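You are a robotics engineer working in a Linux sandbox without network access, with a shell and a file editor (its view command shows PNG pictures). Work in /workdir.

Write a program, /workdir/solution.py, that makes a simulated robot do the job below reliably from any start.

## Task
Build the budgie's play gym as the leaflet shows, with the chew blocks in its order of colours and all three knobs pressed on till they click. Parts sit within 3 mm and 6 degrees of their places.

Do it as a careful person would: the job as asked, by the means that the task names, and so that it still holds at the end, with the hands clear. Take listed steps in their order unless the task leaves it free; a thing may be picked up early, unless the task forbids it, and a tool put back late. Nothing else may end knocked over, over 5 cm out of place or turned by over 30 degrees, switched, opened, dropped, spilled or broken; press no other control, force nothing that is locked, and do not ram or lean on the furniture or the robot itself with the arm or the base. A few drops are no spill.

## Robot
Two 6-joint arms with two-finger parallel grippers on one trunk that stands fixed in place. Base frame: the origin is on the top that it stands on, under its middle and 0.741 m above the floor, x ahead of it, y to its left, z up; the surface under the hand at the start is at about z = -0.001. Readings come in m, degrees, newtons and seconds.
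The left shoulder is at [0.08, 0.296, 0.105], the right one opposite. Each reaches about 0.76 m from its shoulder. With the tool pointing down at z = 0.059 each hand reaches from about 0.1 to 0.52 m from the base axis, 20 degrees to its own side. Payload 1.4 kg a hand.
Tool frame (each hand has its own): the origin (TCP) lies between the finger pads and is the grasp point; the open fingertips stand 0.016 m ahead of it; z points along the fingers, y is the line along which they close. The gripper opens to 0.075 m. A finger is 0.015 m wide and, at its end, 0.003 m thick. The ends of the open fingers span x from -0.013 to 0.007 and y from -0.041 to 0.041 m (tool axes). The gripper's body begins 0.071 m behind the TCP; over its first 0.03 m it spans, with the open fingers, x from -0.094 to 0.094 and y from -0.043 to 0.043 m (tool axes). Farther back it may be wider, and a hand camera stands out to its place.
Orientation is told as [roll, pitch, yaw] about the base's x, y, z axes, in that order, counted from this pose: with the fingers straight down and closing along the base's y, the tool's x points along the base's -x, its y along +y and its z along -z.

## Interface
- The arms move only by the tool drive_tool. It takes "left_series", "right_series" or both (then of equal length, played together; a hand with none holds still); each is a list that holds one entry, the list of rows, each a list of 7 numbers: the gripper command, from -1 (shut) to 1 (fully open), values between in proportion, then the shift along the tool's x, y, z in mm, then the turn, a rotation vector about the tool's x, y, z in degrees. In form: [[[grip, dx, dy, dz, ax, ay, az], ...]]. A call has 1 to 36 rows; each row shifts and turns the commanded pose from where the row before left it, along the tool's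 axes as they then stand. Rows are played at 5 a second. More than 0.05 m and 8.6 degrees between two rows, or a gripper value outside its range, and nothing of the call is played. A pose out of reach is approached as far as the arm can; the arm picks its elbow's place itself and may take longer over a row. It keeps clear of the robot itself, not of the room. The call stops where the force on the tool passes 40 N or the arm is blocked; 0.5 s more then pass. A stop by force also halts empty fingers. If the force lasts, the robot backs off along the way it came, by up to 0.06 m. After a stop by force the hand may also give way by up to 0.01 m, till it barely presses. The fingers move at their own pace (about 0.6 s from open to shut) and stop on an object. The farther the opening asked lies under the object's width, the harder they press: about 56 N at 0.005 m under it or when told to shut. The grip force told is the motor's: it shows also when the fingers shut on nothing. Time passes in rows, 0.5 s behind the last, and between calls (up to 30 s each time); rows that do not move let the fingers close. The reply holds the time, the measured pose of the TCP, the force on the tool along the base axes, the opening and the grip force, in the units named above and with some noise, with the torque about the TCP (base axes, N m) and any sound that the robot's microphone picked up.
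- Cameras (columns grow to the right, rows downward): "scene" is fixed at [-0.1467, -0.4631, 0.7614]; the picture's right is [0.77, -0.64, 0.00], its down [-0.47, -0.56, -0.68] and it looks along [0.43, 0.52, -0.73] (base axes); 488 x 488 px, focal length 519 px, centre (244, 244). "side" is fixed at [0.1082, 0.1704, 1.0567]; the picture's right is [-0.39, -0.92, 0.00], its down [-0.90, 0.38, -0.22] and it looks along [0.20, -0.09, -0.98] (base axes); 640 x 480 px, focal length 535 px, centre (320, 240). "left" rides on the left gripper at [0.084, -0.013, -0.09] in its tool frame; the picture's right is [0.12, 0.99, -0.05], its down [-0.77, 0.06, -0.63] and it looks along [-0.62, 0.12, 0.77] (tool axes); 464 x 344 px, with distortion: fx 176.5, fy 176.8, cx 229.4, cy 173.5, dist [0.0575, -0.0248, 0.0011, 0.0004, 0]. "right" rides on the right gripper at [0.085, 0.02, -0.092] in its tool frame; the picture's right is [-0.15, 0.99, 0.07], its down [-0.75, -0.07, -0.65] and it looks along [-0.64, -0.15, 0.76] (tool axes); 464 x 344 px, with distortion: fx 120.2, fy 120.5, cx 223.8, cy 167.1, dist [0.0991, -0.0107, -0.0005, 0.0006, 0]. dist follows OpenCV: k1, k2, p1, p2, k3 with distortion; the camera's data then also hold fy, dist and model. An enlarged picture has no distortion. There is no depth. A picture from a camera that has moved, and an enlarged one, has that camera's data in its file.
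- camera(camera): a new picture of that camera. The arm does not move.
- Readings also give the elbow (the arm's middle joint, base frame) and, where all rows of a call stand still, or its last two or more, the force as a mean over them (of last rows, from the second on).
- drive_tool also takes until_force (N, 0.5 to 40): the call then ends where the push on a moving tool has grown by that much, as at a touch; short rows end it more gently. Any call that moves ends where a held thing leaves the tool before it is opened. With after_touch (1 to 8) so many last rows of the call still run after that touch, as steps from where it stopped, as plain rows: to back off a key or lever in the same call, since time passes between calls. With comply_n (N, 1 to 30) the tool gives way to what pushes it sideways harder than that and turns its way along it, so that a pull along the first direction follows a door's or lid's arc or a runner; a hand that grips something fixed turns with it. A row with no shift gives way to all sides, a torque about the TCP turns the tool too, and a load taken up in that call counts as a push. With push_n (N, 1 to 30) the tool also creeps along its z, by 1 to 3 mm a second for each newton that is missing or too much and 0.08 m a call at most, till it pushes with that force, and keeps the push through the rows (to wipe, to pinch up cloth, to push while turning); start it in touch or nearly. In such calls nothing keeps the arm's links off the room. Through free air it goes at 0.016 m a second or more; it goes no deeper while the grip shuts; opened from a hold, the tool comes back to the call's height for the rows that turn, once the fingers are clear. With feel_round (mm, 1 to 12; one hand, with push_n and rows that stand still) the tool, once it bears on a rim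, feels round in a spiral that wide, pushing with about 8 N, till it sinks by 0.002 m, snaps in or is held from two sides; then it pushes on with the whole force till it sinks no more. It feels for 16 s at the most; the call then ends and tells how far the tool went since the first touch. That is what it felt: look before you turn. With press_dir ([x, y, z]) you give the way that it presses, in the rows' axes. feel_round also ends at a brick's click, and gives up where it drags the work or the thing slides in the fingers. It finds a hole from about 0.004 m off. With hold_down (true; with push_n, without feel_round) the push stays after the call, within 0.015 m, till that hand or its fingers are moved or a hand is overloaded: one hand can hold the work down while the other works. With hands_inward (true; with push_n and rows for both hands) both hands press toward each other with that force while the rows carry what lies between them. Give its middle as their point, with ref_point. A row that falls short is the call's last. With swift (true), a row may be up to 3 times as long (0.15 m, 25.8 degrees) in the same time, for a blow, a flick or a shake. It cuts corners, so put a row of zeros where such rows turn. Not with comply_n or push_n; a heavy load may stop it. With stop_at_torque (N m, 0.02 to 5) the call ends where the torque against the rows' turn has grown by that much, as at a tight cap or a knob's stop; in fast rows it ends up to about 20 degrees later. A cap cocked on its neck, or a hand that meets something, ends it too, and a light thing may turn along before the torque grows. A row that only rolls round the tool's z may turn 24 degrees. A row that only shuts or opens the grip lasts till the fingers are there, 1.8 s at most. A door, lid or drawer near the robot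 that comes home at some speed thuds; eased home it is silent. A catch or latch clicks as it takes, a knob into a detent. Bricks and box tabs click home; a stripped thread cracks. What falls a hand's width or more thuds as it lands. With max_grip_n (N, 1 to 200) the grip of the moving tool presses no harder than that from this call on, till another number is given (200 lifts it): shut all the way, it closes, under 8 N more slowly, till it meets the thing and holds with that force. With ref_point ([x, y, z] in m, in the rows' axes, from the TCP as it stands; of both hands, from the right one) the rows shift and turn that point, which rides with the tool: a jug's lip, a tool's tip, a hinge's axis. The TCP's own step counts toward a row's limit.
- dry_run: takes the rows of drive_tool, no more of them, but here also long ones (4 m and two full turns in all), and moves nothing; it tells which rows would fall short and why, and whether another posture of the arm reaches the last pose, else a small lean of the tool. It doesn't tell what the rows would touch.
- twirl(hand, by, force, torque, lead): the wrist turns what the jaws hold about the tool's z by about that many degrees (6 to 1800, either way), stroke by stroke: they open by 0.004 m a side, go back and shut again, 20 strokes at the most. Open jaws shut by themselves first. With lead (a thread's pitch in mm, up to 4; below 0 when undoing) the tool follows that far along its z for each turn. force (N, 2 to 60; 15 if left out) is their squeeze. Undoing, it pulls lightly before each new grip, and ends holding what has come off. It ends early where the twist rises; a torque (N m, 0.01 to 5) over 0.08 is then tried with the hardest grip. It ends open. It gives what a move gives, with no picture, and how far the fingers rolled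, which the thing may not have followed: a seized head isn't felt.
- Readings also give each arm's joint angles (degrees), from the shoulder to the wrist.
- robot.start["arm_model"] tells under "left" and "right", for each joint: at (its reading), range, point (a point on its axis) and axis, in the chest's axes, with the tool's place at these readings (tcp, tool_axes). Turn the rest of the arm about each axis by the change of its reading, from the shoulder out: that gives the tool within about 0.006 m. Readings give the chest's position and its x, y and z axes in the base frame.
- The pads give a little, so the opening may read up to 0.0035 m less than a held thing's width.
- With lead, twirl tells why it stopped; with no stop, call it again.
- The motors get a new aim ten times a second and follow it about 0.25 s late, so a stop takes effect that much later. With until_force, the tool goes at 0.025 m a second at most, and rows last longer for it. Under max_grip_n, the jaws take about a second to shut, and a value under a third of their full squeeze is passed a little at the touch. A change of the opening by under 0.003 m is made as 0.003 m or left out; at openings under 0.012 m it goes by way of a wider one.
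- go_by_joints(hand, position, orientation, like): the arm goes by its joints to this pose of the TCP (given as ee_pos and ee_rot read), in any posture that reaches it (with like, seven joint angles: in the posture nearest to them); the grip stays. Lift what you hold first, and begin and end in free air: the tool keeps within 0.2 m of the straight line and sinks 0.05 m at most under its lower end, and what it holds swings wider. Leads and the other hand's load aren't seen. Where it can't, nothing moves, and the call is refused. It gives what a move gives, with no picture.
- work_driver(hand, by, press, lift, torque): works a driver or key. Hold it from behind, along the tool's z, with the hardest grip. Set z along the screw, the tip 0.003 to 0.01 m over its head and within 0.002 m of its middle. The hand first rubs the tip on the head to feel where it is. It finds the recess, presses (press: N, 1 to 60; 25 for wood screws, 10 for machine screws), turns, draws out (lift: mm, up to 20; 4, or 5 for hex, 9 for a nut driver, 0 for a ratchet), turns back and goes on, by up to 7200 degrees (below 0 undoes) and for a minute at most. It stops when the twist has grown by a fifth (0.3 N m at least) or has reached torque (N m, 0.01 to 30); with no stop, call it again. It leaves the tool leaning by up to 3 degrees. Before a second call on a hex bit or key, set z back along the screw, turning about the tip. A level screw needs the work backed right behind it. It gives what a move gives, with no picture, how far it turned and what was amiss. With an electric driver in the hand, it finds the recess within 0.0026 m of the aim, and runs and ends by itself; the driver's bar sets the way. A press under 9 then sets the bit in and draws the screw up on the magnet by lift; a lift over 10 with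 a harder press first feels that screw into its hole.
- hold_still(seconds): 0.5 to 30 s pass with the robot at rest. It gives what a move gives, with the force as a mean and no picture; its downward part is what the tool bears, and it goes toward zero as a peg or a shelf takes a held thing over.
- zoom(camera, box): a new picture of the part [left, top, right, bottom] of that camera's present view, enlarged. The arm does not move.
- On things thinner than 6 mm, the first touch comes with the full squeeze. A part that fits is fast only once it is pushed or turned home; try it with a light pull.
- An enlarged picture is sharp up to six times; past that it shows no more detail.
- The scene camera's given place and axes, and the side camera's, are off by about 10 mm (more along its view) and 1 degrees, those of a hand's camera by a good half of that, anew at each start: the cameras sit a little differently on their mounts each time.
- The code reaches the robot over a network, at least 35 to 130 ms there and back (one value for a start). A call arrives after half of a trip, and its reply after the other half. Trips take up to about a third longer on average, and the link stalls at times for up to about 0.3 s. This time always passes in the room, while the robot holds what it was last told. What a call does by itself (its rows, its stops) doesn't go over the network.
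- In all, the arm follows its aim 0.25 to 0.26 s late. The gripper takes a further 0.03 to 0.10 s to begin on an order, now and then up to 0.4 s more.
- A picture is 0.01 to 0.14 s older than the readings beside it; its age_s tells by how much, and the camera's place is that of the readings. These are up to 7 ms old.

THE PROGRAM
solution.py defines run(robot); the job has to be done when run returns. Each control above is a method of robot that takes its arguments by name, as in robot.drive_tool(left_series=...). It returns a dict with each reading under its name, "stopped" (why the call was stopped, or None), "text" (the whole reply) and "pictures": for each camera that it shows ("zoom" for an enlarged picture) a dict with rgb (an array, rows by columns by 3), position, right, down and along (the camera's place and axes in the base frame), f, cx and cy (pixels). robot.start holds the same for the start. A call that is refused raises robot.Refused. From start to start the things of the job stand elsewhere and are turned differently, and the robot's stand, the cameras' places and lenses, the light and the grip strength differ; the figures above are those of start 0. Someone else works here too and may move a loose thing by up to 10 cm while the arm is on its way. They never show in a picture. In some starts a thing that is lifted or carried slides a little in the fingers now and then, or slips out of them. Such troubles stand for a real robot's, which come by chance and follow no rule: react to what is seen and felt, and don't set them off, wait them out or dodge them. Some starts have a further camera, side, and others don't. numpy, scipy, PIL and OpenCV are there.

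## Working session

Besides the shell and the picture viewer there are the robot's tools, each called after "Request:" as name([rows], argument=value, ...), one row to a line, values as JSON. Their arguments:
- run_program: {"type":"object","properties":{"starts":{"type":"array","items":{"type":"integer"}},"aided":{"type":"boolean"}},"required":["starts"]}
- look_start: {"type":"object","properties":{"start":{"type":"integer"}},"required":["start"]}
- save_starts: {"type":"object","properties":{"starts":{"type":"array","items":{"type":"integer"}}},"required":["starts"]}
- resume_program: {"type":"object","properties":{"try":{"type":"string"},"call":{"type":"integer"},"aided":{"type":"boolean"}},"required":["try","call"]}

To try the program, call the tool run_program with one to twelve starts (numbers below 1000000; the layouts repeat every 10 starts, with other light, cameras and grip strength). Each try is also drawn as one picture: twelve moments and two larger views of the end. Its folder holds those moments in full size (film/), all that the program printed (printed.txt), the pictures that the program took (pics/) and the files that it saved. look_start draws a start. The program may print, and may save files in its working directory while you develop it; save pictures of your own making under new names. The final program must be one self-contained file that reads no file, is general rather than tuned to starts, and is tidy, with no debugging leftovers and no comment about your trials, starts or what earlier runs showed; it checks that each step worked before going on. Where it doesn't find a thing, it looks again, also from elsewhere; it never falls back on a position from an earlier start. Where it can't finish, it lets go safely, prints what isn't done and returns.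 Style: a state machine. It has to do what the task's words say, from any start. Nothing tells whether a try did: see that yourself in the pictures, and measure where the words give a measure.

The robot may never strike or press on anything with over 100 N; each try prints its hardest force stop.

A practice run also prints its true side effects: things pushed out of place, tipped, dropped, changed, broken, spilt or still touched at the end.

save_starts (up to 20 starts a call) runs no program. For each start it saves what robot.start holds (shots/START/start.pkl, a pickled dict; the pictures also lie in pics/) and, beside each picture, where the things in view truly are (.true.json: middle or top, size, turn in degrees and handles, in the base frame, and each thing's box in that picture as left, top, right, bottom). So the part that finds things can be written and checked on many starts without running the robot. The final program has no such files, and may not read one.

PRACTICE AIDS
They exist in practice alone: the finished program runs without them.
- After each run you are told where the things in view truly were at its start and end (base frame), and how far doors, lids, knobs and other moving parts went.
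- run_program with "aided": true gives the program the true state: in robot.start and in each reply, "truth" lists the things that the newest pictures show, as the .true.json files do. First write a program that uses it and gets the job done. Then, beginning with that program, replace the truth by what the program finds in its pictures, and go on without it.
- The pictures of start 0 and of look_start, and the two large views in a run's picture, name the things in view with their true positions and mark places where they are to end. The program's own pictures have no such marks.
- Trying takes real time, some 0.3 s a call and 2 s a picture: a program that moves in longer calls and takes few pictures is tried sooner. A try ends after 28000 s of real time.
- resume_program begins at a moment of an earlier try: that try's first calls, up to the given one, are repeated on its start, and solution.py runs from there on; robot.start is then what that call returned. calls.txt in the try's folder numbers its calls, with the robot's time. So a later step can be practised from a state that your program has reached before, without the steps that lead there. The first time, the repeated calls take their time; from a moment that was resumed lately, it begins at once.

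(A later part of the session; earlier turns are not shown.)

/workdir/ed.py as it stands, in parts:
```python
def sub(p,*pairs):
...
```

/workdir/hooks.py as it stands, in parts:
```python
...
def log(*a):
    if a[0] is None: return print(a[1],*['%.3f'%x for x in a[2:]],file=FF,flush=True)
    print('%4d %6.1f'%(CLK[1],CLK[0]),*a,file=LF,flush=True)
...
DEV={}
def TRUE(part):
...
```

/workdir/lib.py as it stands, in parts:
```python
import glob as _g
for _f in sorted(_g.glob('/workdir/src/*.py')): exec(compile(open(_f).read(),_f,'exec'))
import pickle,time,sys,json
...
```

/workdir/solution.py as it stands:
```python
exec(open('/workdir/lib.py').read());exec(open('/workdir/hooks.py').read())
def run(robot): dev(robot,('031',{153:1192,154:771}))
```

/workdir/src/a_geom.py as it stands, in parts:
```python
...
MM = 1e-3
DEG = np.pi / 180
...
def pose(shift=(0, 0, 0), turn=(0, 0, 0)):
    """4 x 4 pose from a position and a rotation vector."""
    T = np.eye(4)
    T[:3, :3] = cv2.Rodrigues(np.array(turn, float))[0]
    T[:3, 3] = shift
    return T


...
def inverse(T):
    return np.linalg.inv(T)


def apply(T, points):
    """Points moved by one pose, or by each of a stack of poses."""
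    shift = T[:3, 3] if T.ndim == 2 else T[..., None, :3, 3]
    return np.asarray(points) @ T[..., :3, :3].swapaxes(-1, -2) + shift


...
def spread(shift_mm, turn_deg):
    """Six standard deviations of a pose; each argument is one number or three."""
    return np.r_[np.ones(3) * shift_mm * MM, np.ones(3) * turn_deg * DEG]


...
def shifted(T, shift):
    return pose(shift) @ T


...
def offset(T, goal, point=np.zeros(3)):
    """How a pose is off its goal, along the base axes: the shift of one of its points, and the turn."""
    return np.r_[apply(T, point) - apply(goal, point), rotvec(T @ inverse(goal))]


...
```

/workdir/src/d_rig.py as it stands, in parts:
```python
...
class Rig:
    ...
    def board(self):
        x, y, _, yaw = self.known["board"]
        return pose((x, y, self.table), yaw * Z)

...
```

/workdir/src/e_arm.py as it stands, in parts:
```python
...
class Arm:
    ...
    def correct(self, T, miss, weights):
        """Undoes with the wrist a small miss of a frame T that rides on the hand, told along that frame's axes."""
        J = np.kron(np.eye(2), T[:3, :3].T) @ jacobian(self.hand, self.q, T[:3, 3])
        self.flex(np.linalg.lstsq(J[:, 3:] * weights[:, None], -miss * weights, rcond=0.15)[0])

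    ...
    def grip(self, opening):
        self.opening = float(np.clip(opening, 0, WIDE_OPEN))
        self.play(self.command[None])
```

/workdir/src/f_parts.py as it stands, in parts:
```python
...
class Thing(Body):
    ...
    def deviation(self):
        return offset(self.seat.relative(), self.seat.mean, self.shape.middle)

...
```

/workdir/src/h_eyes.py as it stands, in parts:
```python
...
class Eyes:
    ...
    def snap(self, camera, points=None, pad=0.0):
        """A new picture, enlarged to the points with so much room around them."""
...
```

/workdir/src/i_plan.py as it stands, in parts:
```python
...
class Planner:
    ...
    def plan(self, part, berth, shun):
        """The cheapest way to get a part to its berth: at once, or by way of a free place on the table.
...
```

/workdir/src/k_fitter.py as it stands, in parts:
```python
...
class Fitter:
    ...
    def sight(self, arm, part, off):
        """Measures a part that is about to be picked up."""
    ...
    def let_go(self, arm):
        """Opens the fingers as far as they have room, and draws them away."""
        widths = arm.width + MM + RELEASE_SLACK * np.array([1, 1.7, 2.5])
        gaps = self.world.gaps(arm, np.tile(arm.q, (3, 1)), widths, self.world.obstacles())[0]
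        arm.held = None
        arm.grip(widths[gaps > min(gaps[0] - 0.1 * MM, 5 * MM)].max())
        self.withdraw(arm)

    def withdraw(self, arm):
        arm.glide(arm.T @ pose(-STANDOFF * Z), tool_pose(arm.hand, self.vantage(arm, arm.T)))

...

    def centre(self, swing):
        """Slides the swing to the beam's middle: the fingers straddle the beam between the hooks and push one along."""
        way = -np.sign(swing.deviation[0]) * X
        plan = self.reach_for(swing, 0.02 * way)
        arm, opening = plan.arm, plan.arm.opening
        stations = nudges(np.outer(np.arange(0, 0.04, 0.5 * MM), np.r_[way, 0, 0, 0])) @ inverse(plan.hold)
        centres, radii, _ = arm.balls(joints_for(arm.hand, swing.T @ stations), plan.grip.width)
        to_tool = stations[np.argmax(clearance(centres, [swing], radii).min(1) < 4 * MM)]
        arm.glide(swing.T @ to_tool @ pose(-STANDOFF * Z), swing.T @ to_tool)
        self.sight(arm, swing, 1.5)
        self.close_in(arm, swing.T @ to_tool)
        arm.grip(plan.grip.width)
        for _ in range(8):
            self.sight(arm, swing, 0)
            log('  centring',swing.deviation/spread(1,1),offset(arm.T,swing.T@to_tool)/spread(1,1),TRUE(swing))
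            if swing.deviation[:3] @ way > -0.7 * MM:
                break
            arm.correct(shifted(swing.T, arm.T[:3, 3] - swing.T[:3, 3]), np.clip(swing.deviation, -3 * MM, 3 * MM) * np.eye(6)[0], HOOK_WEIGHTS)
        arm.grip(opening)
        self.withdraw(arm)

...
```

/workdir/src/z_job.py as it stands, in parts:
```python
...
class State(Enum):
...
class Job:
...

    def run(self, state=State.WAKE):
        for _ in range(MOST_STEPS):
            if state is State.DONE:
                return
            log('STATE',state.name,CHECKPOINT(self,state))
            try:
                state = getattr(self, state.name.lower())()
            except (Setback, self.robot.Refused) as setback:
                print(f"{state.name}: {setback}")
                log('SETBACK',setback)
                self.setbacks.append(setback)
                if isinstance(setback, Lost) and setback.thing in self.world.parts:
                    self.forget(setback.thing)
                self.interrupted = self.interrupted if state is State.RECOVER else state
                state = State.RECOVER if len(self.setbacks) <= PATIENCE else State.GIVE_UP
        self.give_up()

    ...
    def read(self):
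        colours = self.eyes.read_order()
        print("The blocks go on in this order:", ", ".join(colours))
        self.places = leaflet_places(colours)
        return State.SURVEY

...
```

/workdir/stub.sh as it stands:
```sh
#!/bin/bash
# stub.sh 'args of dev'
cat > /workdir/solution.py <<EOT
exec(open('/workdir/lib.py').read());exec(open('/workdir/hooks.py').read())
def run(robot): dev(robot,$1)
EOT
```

```bash
cd /workdir && cat runs/033_start153/log.txt | cut -c1-200 | tail -80; cat lg.sh seg.sh m.sh judge.py ed.py
```

```text
1192    0.0 STATE CHOOSE ck1192
1192    0.0 STATE INSPECT 
1198 1181.4   fit 1 group bo95 si68 si64 ru84 ru73 ru72 po88 po81 kn85 kn88 bl78 bl70 bl64 bl83 po0 be76 cu98 kn94 sw70
1203 1186.8   fit 2 group bo96 si0 si85 ru0 ru0 ru0 po68 po83 kn90 kn0 bl90 bl79 bl68 bl88 po0 be81 cu97 kn97 sw71
1208 1191.6   fit 3 group bo93 si66 si79 ru84 ru59 ru66 po75 po86 kn90 kn0 bl91 bl84 bl71 bl88 po0 be78 cu98 kn96 sw69
1213 1196.0   fit 4 group bo93 si73 si72 ru82 ru68 ru70 po65 po83 kn92 kn0 bl90 bl83 bl72 bl88 po0 be84 cu98 kn97 sw72
1213 1196.0 STATE SET_TRUE 
1213 1196.0   touch 4.292958171006941 left
1219 1208.2   fit 5 group bo90 si77 si80 ru88 ru84 ru91 po89 po86 kn89 kn91 bl84 bl76 bl80 bl86 po0 be84 cu96 kn91 sw70
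1219 1208.2   moved [-1.43 -0.58 -1.36  0.06 -0.42 -0.06]
1224 1213.2   fit 6 group bo87 si79 si83 ru84 ru87 ru90 po92 po84 kn91 kn92 bl85 bl78 bl81 bl86 po0 be80 cu93 kn91 sw68
1224 1213.2   moved [ 0.84  1.82 -0.1  -0.21 -0.15  0.21]
1230 1218.4   fit 7 group bo87 si78 si82 ru84 ru88 ru89 po91 po87 kn90 kn95 bl86 bl75 bl81 bl80 po0 be75 cu92 kn91 sw71
1230 1218.4   moved [0.34 0.32 1.02 0.09 0.05 0.16]
1230 1218.4   centring [4.25 0.41 1.01 0.96 0.01 0.08] [ 0.14 -0.38 -0.79  0.03 -0.16  0.18] T[ 1. -1. -0.] 1
1235 1221.2   fit 8 group bo87 si80 si83 ru82 ru85 ru90 po89 po86 kn90 kn94 bl85 bl75 bl82 bl84 po0 be80 cu94 kn91 sw70
1235 1221.2   moved [ 0.02  0.55 -0.27 -0.   -0.04  0.05]
1235 1221.2   centring [3.99 0.46 1.03 1.04 0.02 0.13] [ 0.52  2.21 -0.25  0.84 -0.39  0.61] T[ 1. -1. -0.] 1
1240 1224.0   fit 9 group bo88 si81 si81 ru80 ru86 ru90 po89 po85 kn89 kn91 bl85 bl74 bl83 bl86 po0 be78 cu91 kn91 sw69
1240 1224.0   moved [ 0.53  2.43  0.35  0.05 -0.05  0.14]
1240 1224.0   centring [1.59 0.33 1.2  1.02 0.11 0.26] [ 0.25  2.27  0.4   1.46 -0.63  0.88] T[ 0. -0. -0.] 1
1245 1226.8   fit 10 group bo89 si81 si82 ru81 ru84 ru90 po91 po87 kn88 kn91 bl85 bl68 bl85 bl89 po0 be77 cu95 kn91 sw70
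1245 1226.8   moved [ 0.04  1.18 -0.24  0.21  0.64  0.12]
1245 1226.8   centring [ 0.35 -0.07  1.23  0.33  0.08  0.38] [-0.09  2.32  1.    1.52 -1.51  0.93] T[ 0. -1. -1.] 1
1247 1232.1 STATE INSPECT 
1253 1241.3   fit 11 group bo95 si67 si66 ru85 ru75 ru78 po89 po85 kn86 kn89 bl82 bl78 bl72 bl78 po0 be75 cu98 kn94 sw71
1258 1247.4   fit 12 group bo95 si0 si85 ru0 ru0 ru0 po0 po85 kn92 kn0 bl92 bl90 bl74 bl90 po0 be82 cu98 kn97 sw67
1263 1251.6   fit 13 group bo94 si63 si82 ru55 ru39 ru39 po56 po87 kn92 kn0 bl88 bl82 bl76 bl86 po0 be84 cu98 kn97 sw71
1268 1256.0   fit 14 group bo95 si0 si80 ru62 ru0 ru0 po0 po82 kn91 kn0 bl90 bl85 bl79 bl81 po0 be82 cu98 kn98 sw66
1268 1256.0 STATE SET_TRUE 
1268 1256.0   touch 4.28815111141068 left
1274 1267.7   fit 15 group bo89 si81 si80 ru87 ru86 ru90 po89 po87 kn89 kn93 bl80 bl74 bl84 bl88 po0 be84 cu96 kn91 sw72
1274 1267.7   moved [ 1.4  -2.56 -0.53  0.32 -0.39 -0.63]
1279 1272.4   fit 16 group bo89 si79 si82 ru84 ru87 ru88 po90 po86 kn91 kn93 bl83 bl73 bl82 bl88 po0 be82 cu94 kn90 sw69
1279 1272.4   moved [ 1.15  1.74 -0.29 -0.19 -0.01  0.35]
1286 1278.7   fit 17 group bo87 si79 si83 ru81 ru85 ru90 po90 po85 kn89 kn90 bl81 bl76 bl81 bl88 po0 be77 cu94 kn91 sw72
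1286 1278.7   moved [-0.    0.    0.97 -0.03  0.04 -0.  ]
1286 1278.7   centring [ 2.75  0.72  1.03  1.2  -0.04  0.12] [ 0.4  -0.25 -1.38  0.06 -0.   -0.01] T[-0. -1. -0.] 1
1291 1281.3   fit 18 group bo84 si80 si84 ru83 ru89 ru90 po89 po84 kn89 kn89 bl84 bl74 bl83 bl86 po0 be78 cu94 kn92 sw72
1291 1281.3   moved [-0.22  0.72 -0.18  0.13 -0.06  0.06]
1291 1281.3   centring [ 2.76  0.66  1.04  1.26 -0.02  0.12] [ 0.5   1.83  0.49  0.32 -0.32  0.12] T[ 0. -1. -0.] 1
1296 1283.9   fit 19 group bo84 si79 si83 ru82 ru87 ru90 po90 po89 kn90 kn94 bl84 bl74 bl83 bl87 po0 be77 cu92 kn92 sw71
1296 1283.9   moved [-0.09  2.5   0.29  0.65  1.72 -0.11]
1296 1283.9   centring [ 0.5  -0.37  1.19 -0.6   0.13 -0.01] [-0.04  2.57  1.01  0.41 -2.46  0.7 ] T[ 0. -0. -0.] 0
1298 1288.6 STATE INSPECT 
1303 1290.9   fit 20 group bo95 si75 si74 ru80 ru80 ru80 po90 po84 kn86 kn88 bl79 bl74 bl83 bl78 po0 be75 cu98 kn91 sw73
1309 1302.5   fit 21 group bo96 si0 si84 ru0 ru0 ru0 po0 po88 kn89 kn0 bl89 bl83 bl71 bl86 po0 be80 cu98 kn97 sw64
1314 1306.4   fit 22 group bo95 si0 si87 ru0 ru0 ru0 po0 po82 kn92 kn0 bl89 bl84 bl73 bl93 po0 be78 cu98 kn98 sw69
1319 1310.5   fit 23 group bo95 si73 si77 ru86 ru54 ru76 po71 po89 kn91 kn0 bl90 bl83 bl75 bl86 po0 be82 cu98 kn97 sw78
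1319 1310.5 STATE SET_TRUE 
1319 1310.5   touch 4.278910356933395 left
1325 1322.2   fit 24 group bo89 si79 si79 ru87 ru86 ru89 po90 po86 kn89 kn94 bl83 bl76 bl82 bl88 po0 be86 cu97 kn91 sw71
1325 1322.2   moved [ 2.22 -2.64 -0.47 -0.02 -0.41 -0.42]
1330 1327.2   fit 25 group bo87 si80 si83 ru83 ru87 ru88 po92 po90 kn90 kn94 bl83 bl74 bl71 bl87 po0 be80 cu94 kn91 sw69
1330 1327.2   moved [ 0.53  1.74 -0.8  -0.11  0.05  0.31]
1336 1332.2   fit 26 group bo85 si81 si83 ru85 ru87 ru89 po90 po87 kn91 kn91 bl85 bl77 bl84 bl84 po0 be80 cu94 kn92 sw72
1336 1332.2   moved [ 0.28  0.27  0.65 -0.03 -0.05  0.03]
1336 1332.2   centring [ 1.76 -0.34  1.05  0.09 -0.03 -0.19] [ 0.05 -0.95 -2.63  0.38  0.25 -0.38] T[ 1. -0. -0.] 0
1341 1335.0   fit 27 group bo83 si80 si84 ru85 ru87 ru89 po90 po86 kn91 kn92 bl84 bl71 bl83 bl85 po0 be79 cu94 kn92 sw72
1341 1335.0   moved [ 0.17  0.27  0.34  0.13  0.04 -0.  ]
1341 1335.0   centring [ 1.77 -0.28  1.05 -0.01 -0.03 -0.22] [ 0.62  1.66 -2.47  0.61 -0.06  0.07] T[ 1. -0. -0.] 0
1346 1337.7   fit 28 group bo84 si78 si85 ru85 ru89 ru89 po89 po84 kn90 kn92 bl84 bl70 bl83 bl85 po0 be78 cu94 kn92 sw74
1346 1337.7   moved [ 0.13  0.7  -0.08  0.02 -0.07  0.05]
1346 1337.7   centring [ 1.3  -0.28  1.08  0.02 -0.   -0.22] [ 1.04  2.2  -2.44  0.84 -0.3   0.25] T[ 1. -1. -0.] 0
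1351 1340.5   fit 29 group bo84 si78 si83 ru85 ru88 ru89 po89 po89 kn88 kn94 bl84 bl74 bl82 bl88 po0 be78 cu92 kn92 sw71
1351 1340.5   moved [0.08 1.03 0.1  0.22 0.64 0.02]
1351 1340.5   centring [ 0.07 -0.41  1.13 -0.67 -0.   -0.18] [ 0.69  2.15 -2.06  0.93 -1.17  0.4 ] T[ 0. -1. -0.] 0
1353 1345.3 STATE INSPECT 
1358 1351.1   fit 30 group bo86 si71 si72 ru77 ru78 ru76 po84 po82 kn83 kn82 bl79 bl77 bl77 bl83 po0 be76 cu98 kn93 sw74
1364 1361.3   fit 31 group bo91 si0 si83 ru0 ru0 ru0 po0 po86 kn88 kn0 bl91 bl88 bl67 bl89 po0 be78 cu98 kn97 sw73
1369 1365.2   fit 32 group bo91 si0 si86 ru0 ru0 ru0 po0 po82 kn87 kn0 bl91 bl88 bl71 bl89 po0 be81 cu98 kn98 sw72
1374 1374.6   fit 33 group bo93 si64 si71 ru85 ru67 ru75 po60 po78 kn75 kn0 bl80 bl80 bl75 bl90 po0 be64 cu98 kn97 sw64
1375 1380.5 FINAL side 0.5/0 side 0.4/0 rung 1.2/0 rung 0.3/0 rung 2.1/0 post 0.5/0 cup 0.5/0 lock 2.1/2 lock 0.3/1 lock 0.7/0 lock 0.5/1 knob 0.8/0 post 0.4/0 post 0.2/0 beam 0.2/0 knob 0.0/0 knob 0.
#!/bin/bash
# lg.sh run [from to] : compact log
sed -n "${2:-1},${3:-\$}p" runs/$1*/log.txt | cut -c13- | sed 's/  */ /g;s/\[ /[/g;s/ \]/]/g;s/^ //;s/ group / /;s/ [a-z][a-z]0\b//g' | awk '/^fit|^STATE|^settled|^width/{printf "%s; ",$0;next}{print}'
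#!/bin/bash
# seg.sh run_start pattern before after [nth]
n=$(grep -n "$2" runs/$1/log.txt | sed -n "${5:-1}p" | cut -d: -f1); a=$((n-$3)); [ $a -lt 1 ] && a=1; ./lg.sh $1 $a $((n+$4))
#!/bin/bash
# m.sh run cols scale ids...
r=$1;c=$2;s=$3;shift 3;f=""
for i in "$@"; do f="$f $(ls runs/$r/fits/$(printf %04d $i)_*.jpg)"; done
python3 -c "
import sys;from mont import mont
mont(sys.argv[1:],'v/a.png',$c,$s,False)" $f
import sys,glob,pickle,numpy as np,re
for d in sorted(glob.glob('runs/%s_*'%sys.argv[1])):
    L=open(d+'/log.txt').read().split('\n')
    print(d[5:],L[-2][:12],'|',[l[12:].strip() for l in L if 'FINAL' in l])
    for l in L:
        if re.search('SETBACK|GONE|HALT|SOUND (?!snap)',l): print('    ',re.sub(' +',' ',l[:4]+l[11:200]))
def sub(p,*pairs):
    import glob
    p=glob.glob('/workdir/src/'+p+'*')[0];s=open(p).read()
    for a,b in zip(pairs[::2],pairs[1::2]):
        if '…' in a:
            x,y=a.split('…');i=s.index(x);j=s.index(y,i+len(x))+len(y);s=s[:i]+b+s[j:]
        else:
            assert a in s,(p,a)
            s=s.replace(a,b)
    open(p,'w').write(s)
```

```bash
cd /workdir && cat src/i_plan.py
```

```text
# ---------------------------------------------------------------- the leaflet's steps

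KNOB_PUSH = 28


@dataclass
class Berth:
    """Where a part is taken from or put. Each way lists the part's poses from there out into free air,
    and the hand may stray from it by about `stray`."""
    ways: np.ndarray
    costs: np.ndarray = 0.0
    push: float = 0.0
    stray: float = 3 * MM


def lifts(poses, *rises):
    return np.stack([shifted(poses, rise * Z) for rise in rises], 1)


@dataclass(eq=False)
class Place:
    """A place in the finished gym, in nominal millimetres on the board. A part first meets its hosts when it is
    `depth` over it; each host comes with the point on it that the place lies over."""
    name: str
    at: tuple
    depth: float
    hosts: list = field(default_factory=list)
    colour: str = None
    under: object = None
    part: Thing = None

    @property
    def supports(self):
        return [host for host, _ in self.hosts] + [self.under] * bool(self.under)

    def takes(self, part):
        return part.name == self.name and self.colour in (None, part.colour)


def leaflet_places(colours):
    """All places, in the order of the leaflet's steps."""
    sides = [Place("ladder side", (*slot, 18), 12) for slot in SLOTS]
    rungs = [Place("rung", (SLOTS[0][0] + x, np.mean(SLOTS, 0)[1], 11.5 + top), 11, [(side, (x, 0, top)) for side in sides]) for x, top in NOTCHES]
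    chew_post, cup = Place("chew post", (*CHEW_HOLE, POST_FOOT), BOARD_TOP - POST_FOOT), Place("cup", (*CUP_HOLE, 18), 12)
    blocks = [Place("block", (*CHEW_HOLE, 53 + 18 * i), 82.5 - 18 * i, [(chew_post, (0, 0, 116))], colour) for i, colour in enumerate(colours)]
    purple_knob = Place("purple knob", (*CHEW_HOLE, 116), 10.5, blocks[0].hosts)
    for under, place in zip(blocks, [*blocks[1:], purple_knob]):
        place.under = under
    posts = [Place("swing post", (*hole, POST_FOOT), BOARD_TOP - POST_FOOT) for hole in POST_HOLES]
    beam = Place("beam", (*np.mean(POST_HOLES, 0), 186), 22, [(post, (0, 0, 190)) for post in posts])
    red_knobs = [Place("red knob", (*post.at[:2], 192), 10, [(post, (0, 0, 190))], under=beam) for post in posts]
    swing = Place("swing", (*beam.at[:2], 186 - HOOK_SEAT), 0, under=beam)
    return [*sides, *rungs, chew_post, cup, *blocks, purple_knob, *posts, beam, *red_knobs, swing]


def goal_of(world, place):
    """The pose that a part has in its place, following the hosts as they stand."""
    T = world.on(world.board, *place.at) @ (spin(X, np.pi / 2) if place.name == "rung" else UPRIGHT)
    if place.hosts:
        points = np.array([world.on(host.part, *point)[:3, 3] for host, point in place.hosts])
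        feet = np.array([world.on(world.board, *host.at)[:3, 3] for host, _ in place.hosts])
        T[:3, :3] = spin(Z, np.cross(unit(feet[-1] - feet[0]), unit(points[-1] - points[0]))[2])[:3, :3] @ T[:3, :3]
        T[:2, 3] = points[:, :2].mean(0)
    return T


def tightness(gaps, stray):
    """What it costs to pass things so closely."""
    return 2 * stray / MM * np.exp(-np.maximum(gaps, -2 * MM) / stray)


def hooking_berth(goal, scale, swing, obstacles):
    """The ways to hang the swing: held out to one side, its hooks go round the beam, then it is let down.
    From the ladder's side they first pass under the beam."""
    to_hooks, stray = pose(HOOK_SEAT * scale * MM * Z), 6 * MM
    over_the_beam, onward = ((0, 2), (1, 13), (6, 21), (15, 23)), {1: ((24, 15), (24, -4), (13, -24)), -1: ((23, 22), (29, 20), (35, 18))}
    angles = [(side, first, last) for side in onward for first in (30, 40, 50, 58, 66, 76) for last in (10, 20, 30, 40, 50) if last <= first]
    ways = np.array([[goal @ to_hooks @ spin(X, -side * angle * DEG) @ pose(np.r_[0, shift] * scale * MM) @ inverse(to_hooks) for angle, shift in (
        (last, (0, 0)), ((first + last) / 2, (0, 1)), *((first, shift) for shift in over_the_beam + onward[side]))] for side, first, last in angles])
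    gaps = clearance(apply(ways, swing.shape.skin), obstacles).min((1, 2))
    return Berth(ways, np.where(gaps > stray, (np.array(angles)[:, 2] / 18) ** 2 + tightness(gaps, stray), np.inf), stray=stray)


# ---------------------------------------------------------------- planning grips

STANDOFF = 0.03
PICK_SLACK, RELEASE_SLACK = 0.014, 0.008
STROKE, SHOVING_WIDTH = 0.05, 0.008


@dataclass
class Plan:
    cost: float
    arm: Arm = None
    part: Thing = None
    grip: Grip = None
    hold: np.ndarray = None
    stopover: np.ndarray = None


class Planner:
    def __init__(self, world):
        self.world = world

    def rise(self, part, T):
        """How far a part must be lifted from a pose to come free of what it stands in or is threaded on."""
        rises = np.arange(0.03, 0.12, 0.01)
        points = apply(T, part.shape.skin) + (rises[:, None, None] - 0.008) * Z
        return rises[np.argmax(clearance(points, self.world.obstacles([part])).min(1) > 2 * MM)]

    def berth_at(self, part, T):
        return Berth(lifts(T @ part.kind.symmetries, 0, self.rise(part, T)))

    def berth_in(self, place, part):
        goal, depth = goal_of(self.world, place), place.depth * self.world.scale * MM
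        if place.name == "swing":
            return hooking_berth(goal, self.world.scale, part, self.world.obstacles([part, place.under.part]))
        ways = lifts(goal @ part.kind.symmetries, 0, depth, depth + 0.02)
        return Berth(ways, push=KNOB_PUSH * ("knob" in place.name))

    def rate(self, arm, part, berth, holds, widths, slack):
        """What it costs to move the part along each of the berth's ways (columns) with each hold (rows)."""
        tools = (berth.ways.swapaxes(0, 1)[:, :, None] @ inverse(holds)).reshape(berth.ways.shape[1], -1, 4, 4)
        placed, widths = np.repeat(berth.ways[:, 0], len(holds), 0), np.tile(widths, len(berth.ways))
        q = joints_for(arm.hand, np.array([tools[0] @ pose(-STANDOFF * Z), *tools]))
        costs, live = np.full(len(widths), np.inf), np.flatnonzero((joint_room(q).min(0) > -3 * DEG) & (tools[0, :, 2, 2] < 0.1))
        if len(live):
            q, widths, obstacles = q[:, live], widths[live], self.world.surroundings(arm, [part])
            pressing = q[1] + leaning_on(arm.hand, q[1], tools[0, live, :3, 3], -berth.push * Z)
            room = arm.room(np.array([*q, pressing])).min(0) / DEG
            openings = widths + slack * (np.arange(len(q)) < 2)[:, None]
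            gaps, heights = self.world.gaps(arm, q.reshape(-1, 6), openings.ravel(), obstacles)
            centres, radii, _ = arm.balls(q[1], widths + 2 * PICK_SLACK)
            gap = np.min([*gaps.reshape(len(q), -1), *heights.reshape(len(q), -1) + 5 * MM,
                          (part.shape.distance(apply(inverse(placed[live]), centres)) - radii).min(1)], 0)
            sight = apply(tools[0, live], np.outer(np.linspace(0.25, 0.85, 5), arm.mount[:3, 3]))
            blind = np.interp(clearance(sight, obstacles).min(1), (0, 10 * MM), (4, 0))
            strain = 0.8 * q[1, :, 4] ** 2 + 0.15 * q[1, :, 5] ** 2 + np.exp((30 - q[1, :, 2] / DEG) / 20)
            cramp = np.interp(room, (0, 2, 4, 8, 20), (12, 5, 2.2, 0.8, 0))
            possible = (room > -0.5) & (gap > -MM) if part is arm.held else (room > 1) & (gap > 0.5 * MM)
            costs[live] = np.where(possible, blind + strain + cramp + tightness(gap, berth.stray), np.inf)
        return costs.reshape(len(berth.ways), -1).T + berth.costs

    def table(self, part, berth, slack, grips=None):
        """For each arm, the cost of each grip on each of the berth's ways."""
        grips = grips or part.kind.grips
        holds, widths = inverse(np.array([grip.T for grip in grips])), np.array([grip.width for grip in grips])
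        return np.array([self.rate(arm, part, berth, holds, widths, slack) for arm in self.world.arms.values()])

    def plan(self, part, berth, shun):
        """The cheapest way to get a part to its berth: at once, or by way of a free place on the table.
        Chance adds up to `shun` to each grip's cost, so that a grip that failed isn't tried over and over."""
        start = self.berth_at(part, part.T)
        own = np.array([grip.cost for grip in part.kind.grips])
        picks = self.table(part, start, PICK_SLACK) + own[:, None]
        picks += CHANCE.uniform(0, shun, picks.shape[:2])[..., None] + CHANCE.uniform(0, shun, picks.shape)
        puts = self.table(part, berth, RELEASE_SLACK).min(2)

        def best(onward, stopover=None):
            total = picks + onward[..., None]
            a, g, k = np.unravel_index(total.argmin(), total.shape)
            grip = part.kind.grips[g]
            return Plan(total[a, g, k], self.world.arms[HANDS[a]], part, grip, inverse(start.ways[k, 0] @ grip.T) @ part.T, stopover)

        plans = [best(puts)]
        if plans[0].cost > 6 + (puts + own).min() and np.isfinite(picks).any():
            for T in self.free_places(part):
                there = self.table(part, self.berth_at(part, T), PICK_SLACK).min(2)
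                plans.append(best(there + 3 + min((there + own + puts).min(), 40 - 10 * T[2, :3] @ berth.ways[0, 0, 2, :3]), T))
                if len(plans) > 12 and min(plan.cost for plan in plans) < 6 + len(plans) / 3:
                    break
        return min(plans, key=lambda plan: plan.cost)

    def touch(self, part, T):
        """The easiest way to get the fingers round a fitted part, were it at the pose T."""
        costs = self.table(part, Berth(lifts(T @ part.kind.symmetries, 0), stray=5 * MM), PICK_SLACK, part.kind.touches)
        costs += np.array([[grip.cost] for grip in part.kind.touches])
        a, g, k = np.unravel_index(costs.argmin(), costs.shape)
        grip = part.kind.touches[g]
        return Plan(costs[a, g, k], self.world.arms[HANDS[a]], part, grip, inverse(part.kind.symmetries[k] @ grip.T))

    def shove(self, part):
        """An arm and four poses of its tool, from free air to the stroke's end, that push a part to where it has more room."""
        skin, obstacles, offers = apply(part.T, part.shape.skin), self.world.obstacles([part]), []
        tilts = nudges(np.c_[np.zeros((15, 3)), corners((-15, 0, 15), (-30, -15, 0, 15, 30), [0]) * DEG])
        tools = products(turns(Z, 12) @ spin(Y, np.pi), tilts) @ pose(-0.016 * Z)
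        for way in turns(Z, 16)[:, :3, 0]:
            room = clearance(skin + np.linspace(0, STROKE, 6)[:, None, None] * way, obstacles).min(1)
            if room.min() < min(room[0], 6 * MM) - MM:
                continue
            behind = np.r_[part.middle[:2], skin[:, 2].min() + 6 * MM] + (((skin - part.middle) @ way).min() - 0.008) * way
            poses = np.array([shifted(tools, behind + step * way + up * Z) for step, up in ((-0.01, 0.03), (-0.01, 0), (STROKE / 2, 0), (STROKE, 0))])
            for arm in self.world.arms.values():
                q = joints_for(arm.hand, poses)
                live = np.flatnonzero(arm.room(q).min(0) > 2 * DEG)
                if len(live):
                    gaps = np.min([self.world.gaps(arm, q[k, live], SHOVING_WIDTH, self.world.surroundings(arm, [part] * (k > 1)))[0] for k in range(4)], 0)
                    cost = tightness(gaps.max(), 4 * MM) - 50 * room[-1] - way @ unit(0.3 * X - part.middle)
                    offers += [(cost, arm, poses[:, live[gaps.argmax()]])] * int(gaps.max() > MM)
        if not offers:
            raise Lost(part)
        return min(offers, key=lambda offer: offer[0])[1:]

    def free_places(self, part, count=60):
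        """Poses in which the part could lie on the table, well clear of everything."""
        spots = np.c_[CHANCE.uniform(0.12, 0.52, 3000), CHANCE.normal(0, 0.16, 3000), np.full(3000, self.world.rig.table)]
        poses = nudges(np.c_[spots, np.outer(CHANCE.uniform(-np.pi, np.pi, 3000), Z)])
        rests = [T for T in part.kind.rests if T[2, 2] > -0.5]
        poses = poses @ np.array(rests)[np.maximum(CHANCE.integers(-1, len(rests), 3000), 0)]
        points = apply(poses, part.shape.skin[::1 + len(part.shape.skin) // 30])
        return poses[clearance(points, self.world.obstacles([part])).min(1) > 0.025][:count]
```

```bash
cd /workdir && python3 - <<'E'
from ed import sub
sub('k','''        arm.grip(plan.grip.width)
        for _ in range(8):…HOOK_WEIGHTS)
        arm.grip(opening)''','''        at_rest = self.sway()
        arm.grip(plan.grip.width)
        for _ in range(8):
            self.sight(arm, swing, 0)
            off = swing.deviation[0] - self.sway() + at_rest
            log('  centring %.1f %.1f'%(off*1e3,self.sway()*1e3),swing.deviation/spread(1,1),offset(arm.T,swing.T@to_tool)/spread(1,1),TRUE(swing),TRUEX())
            if off * way[0] > -0.7 * MM:
                break
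            arm.correct(shifted(swing.T, arm.T[:3, 3] - swing.T[:3, 3]), np.clip(off, -3 * MM, 3 * MM) * np.eye(6)[0], HOOK_WEIGHTS)
        arm.grip(opening)''',
'''    def centre(self, swing):''','''    def sway(self):
        """Where along the board the top of the swing's frame stands. It gives a little when it is pushed."""
        return apply(inverse(self.world.board.T), [part.middle for part in self.world.parts if part.name == "red knob"])[:, 0].mean()

    def centre(self, swing):''',
'''        self.withdraw(arm)

    def set_down''','''        self.withdraw(arm)
        log('  after',self.gauge.eyes.snap(arm.hand, swing.box, 0.2) and TRUEX())

    def set_down''')
open('hooks.py','a').write('''

def TRUEX():
    tr=DEV.get('truth')
    if not tr: return ''
    tb=[t for t in tr if t['name']=='play gym board']
    if not tb: return ''
    B=pose(tb[0]['centre'],Z*tb[0]['yaw']*DEG)
    return ' '.join('%s %.1f'%(t['name'][-5:],apply(inverse(B),t['centre'])[0]*1e3) for t in tr if t['name'] in('top beam','yellow swing'))
''')
E
grep -n "def apply" -A6 src/a_geom.py; grep -n "def snap" -A16 src/h_eyes.py; cat solution.py
```

```text
62:def apply(T, points):
63-    """Points moved by one pose, or by each of a stack of poses."""
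64-    shift = T[:3, 3] if T.ndim == 2 else T[..., None, :3, 3]
65-    return np.asarray(points) @ T[..., :3, :3].swapaxes(-1, -2) + shift
66-
67-
68-def rotvec(T):
38:    def snap(self, camera, points=None, pad=0.0):
39-        """A new picture, enlarged to the points with so much room around them."""
40-        frame, arm, size = self.frames[camera], self.arms.get(camera), self.lenses[camera]["rgb"].shape[1::-1]
41-        frame.T, mount = (arm.T, arm.mount) if arm else (self.fixed_pose(camera), UPRIGHT)
42-        middle, half = np.full(2, 0.5), 0.5
43-        if points is not None:
44-            around = (np.reshape(points, (-1, 1, 3)) + pad * unit(CUBE)).reshape(-1, 3)
45-            pixels = np.clip(self.raw_pixels(camera, apply(inverse(frame.T @ mount), around)), 0, 1)
46-            half = max(np.ptp(pixels, axis=0).max() / 2, 1 / 12)
47-            middle = np.clip((pixels.min(0) + pixels.max(0)) / 2, half, 1 - half)
48-        box = np.rint(np.r_[(middle - half) * size, (middle + half) * size]).astype(int)
49-        picture = self.robot.zoom(camera=camera, box=box.tolist())["pictures"]["zoom"]
50-        if arm:
51-            arm.reading = joints_for(camera, camera_pose(picture) @ inverse(arm.told_mount))
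52-            frame.T = arm.T
53-        blockers = [body for other in self.arms.values() for body in (other.gripper(other.T) if other is arm else other.bodies())]
54-        return View(picture, self.palettes[camera], frame, mount, blockers + FIXTURES)
exec(open('/workdir/lib.py').read());exec(open('/workdir/hooks.py').read())
def run(robot): dev(robot,('031',{153:1192,154:771}))
```

Request:
resume_program(try="031_start153", call=1192, aided=true)

```text
start 153: the program ran to its end; ended at 1267 s after 88 calls; force stops 0; side effects: none; picture: runs/034_start153/film.png
truly, at the start (base frame, m): play gym board middle [0.349, 0.093, 0.007], turned -106.0 degrees; swing post middle [0.55, 0.273, 0.099], turned -58.0 degrees; swing post middle [0.567, 0.334, 0.099], turned 131.0 degrees; top beam middle [0.329, 0.441, -0.003], turned 154.0 degrees; yellow swing middle [0.379, -0.319, 0.001], turned -123.0 degrees; ladder side middle [0.511, 0.35, 0.048], turned 75.0 degrees; ladder side middle [0.46, 0.364, 0.048], turned 75.0 degrees; ladder rung middle [0.161, 0.037, -0.002], turned -90.0 degrees; ladder rung middle [0.293, -0.122, -0.002], turned -106.0 degrees; ladder rung middle [0.287, -0.186, -0.002], turned -93.0 degrees; chew post middle [0.584, 0.396, 0.059], turned 7.0 degrees; blue chew block middle [0.181, 0.112, 0.0], turned 104.0 degrees; orange chew block middle [0.24, -0.318, 0.0], turned 58.0 degrees; green chew block middle [0.299, -0.253, 0.0], turned -96.0 degrees; pink chew block middle [0.49, 0.062, 0.0], turned -105.0 degrees; treat cup middle [0.514, 0.152, 0.009], turned 24.0 degrees
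truly, at the end (base frame, m): play gym board middle [0.349, 0.093, 0.007], turned -106.0 degrees; swing post middle [0.442, 0.192, 0.103], turned -73.0 degrees; swing post middle [0.401, 0.05, 0.103], turned 105.0 degrees; top beam middle [0.421, 0.122, 0.188], turned 74.0 degrees; yellow swing middle [0.421, 0.122, 0.144], turned -106.0 degrees; ladder side middle [0.3, 0.168, 0.054], turned -106.0 degrees; ladder side middle [0.361, 0.15, 0.054], turned -106.0 degrees; ladder rung middle [0.321, 0.121, 0.092], turned -107.0 degrees; ladder rung middle [0.342, 0.195, 0.041], turned -106.0 degrees; ladder rung middle [0.331, 0.158, 0.067], turned -107.0 degrees; chew post middle [0.365, -0.022, 0.063], turned -24.0 degrees; blue chew block middle [0.365, -0.023, 0.047], turned 165.0 degrees; orange chew block middle [0.365, -0.023, 0.066], turned 75.0 degrees; green chew block middle [0.365, -0.022, 0.085], turned -16.0 degrees; pink chew block middle [0.364, -0.022, 0.104], turned -107.0 degrees; treat cup middle [0.278, 0.012, 0.028], turned 22.0 degrees
The play gym is built.
```

```bash
cd /workdir; grep -v " fit \| moved" runs/034_start153/log.txt | cut -c1-220
```

```text
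1192    0.0 STATE CHOOSE ck1192
1192    0.0 STATE INSPECT 
1213 1194.8 STATE SET_TRUE 
1213 1194.8   touch 4.288510026678835 left
1230 1216.0   centring 4.2 -47.7 [ 4.23  0.17  1.    1.3  -0.02  0.08] [-0.51 -2.5  -1.93  0.06  0.18 -0.26] T[ 1. -1. -0.] 1  beam -46.8 swing -42.9
1235 1218.7   centring 4.2 -47.7 [ 4.27  0.23  1.03  1.23 -0.01  0.07] [-0.93 -0.09 -1.29  0.4  -0.07  0.38] T[ 1. -1. -0.] 1  beam -46.8 swing -42.9
1240 1221.4   centring 4.2 -47.6 [ 4.34  0.34  0.88  1.52 -0.08  0.12] [-0.15  2.09 -0.69  1.21 -0.05  0.76] T[ 1. -1. -0.] 1  beam -47.7 swing -42.9
1245 1224.1   centring 4.5 -50.6 [1.67 0.26 1.25 1.07 0.07 0.15] [-1.18  2.52 -0.89  1.6  -0.77  1.19] T[ 0. -0. -1.] 1  beam -49.6 swing -45.8
1250 1226.7   centring 2.6 -50.8 [-0.45 -0.62  1.26 -0.36  0.17  0.19] [-1.56  3.36 -1.33  1.85 -2.36  1.59] T[ 0.  1. -1.] 0  beam -49.6 swing -48.7
1255 1229.3   centring -0.4 -50.8 [-3.35 -0.68  1.25 -0.6   0.12  0.19] [-1.81  2.77 -0.83  2.44 -2.95  2.  ] T[-0. -0. -1.] 0  beam -49.6 swing -50.6
1258 1235.0   after  beam -47.7 swing -47.7
1258 1235.0 STATE INSPECT 
1280 1267.1 FINAL side 0.4/0 side 0.2/0 rung 1.0/0 rung 0.1/0 rung 1.9/0 post 0.6/0 cup 0.6/0 lock 2.2/2 lock 0.3/1 lock 0.4/0 lock 0.4/1 knob 0.8/0 post 0.2/0 post 0.2/0 beam 0.5/0 knob 0.0/0 knob 0.1/0 wing 1.4/0
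```

```bash
cd /workdir && python3 - <<'E'
from ed import sub
sub('k',"""        log('  after',self.gauge.eyes.snap(arm.hand, swing.box, 0.2) and TRUEX())
""","")
E
cat lib.py; cat > build.py <<'E'
import glob,re,sys
text=''.join(open(p).read() for p in sorted(glob.glob('/workdir/src/*.py')))
text='\n'.join(l for l in text.split('\n') if not l.strip().startswith('log('))
text=text.replace('''    def run(self, state=State.WAKE):
''','''    def run(self):
        state = State.WAKE
''')
compile(text,'solution.py','exec')
open(sys.argv[1] if len(sys.argv)>1 else '/workdir/solution.py','w').write(text)
print(len(text.split('\n')),'lines; longest',max(map(len,text.split('\n'))))
E
python3 build.py /tmp/built.py; python3 -m pyflakes /tmp/built.py 2>&1 | head; rm -rf old/src_034; cp -r src old/src_034; ./stub.sh ""; cat solution.py
```

```text
import glob as _g
for _f in sorted(_g.glob('/workdir/src/*.py')): exec(compile(open(_f).read(),_f,'exec'))
import pickle,time,sys,json
np.set_printoptions(precision=2,suppress=True,linewidth=170)
2492 lines; longest 156
python3.13: No module named pyflakes
exec(open('/workdir/lib.py').read());exec(open('/workdir/hooks.py').read())
def run(robot): dev(robot,)
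```

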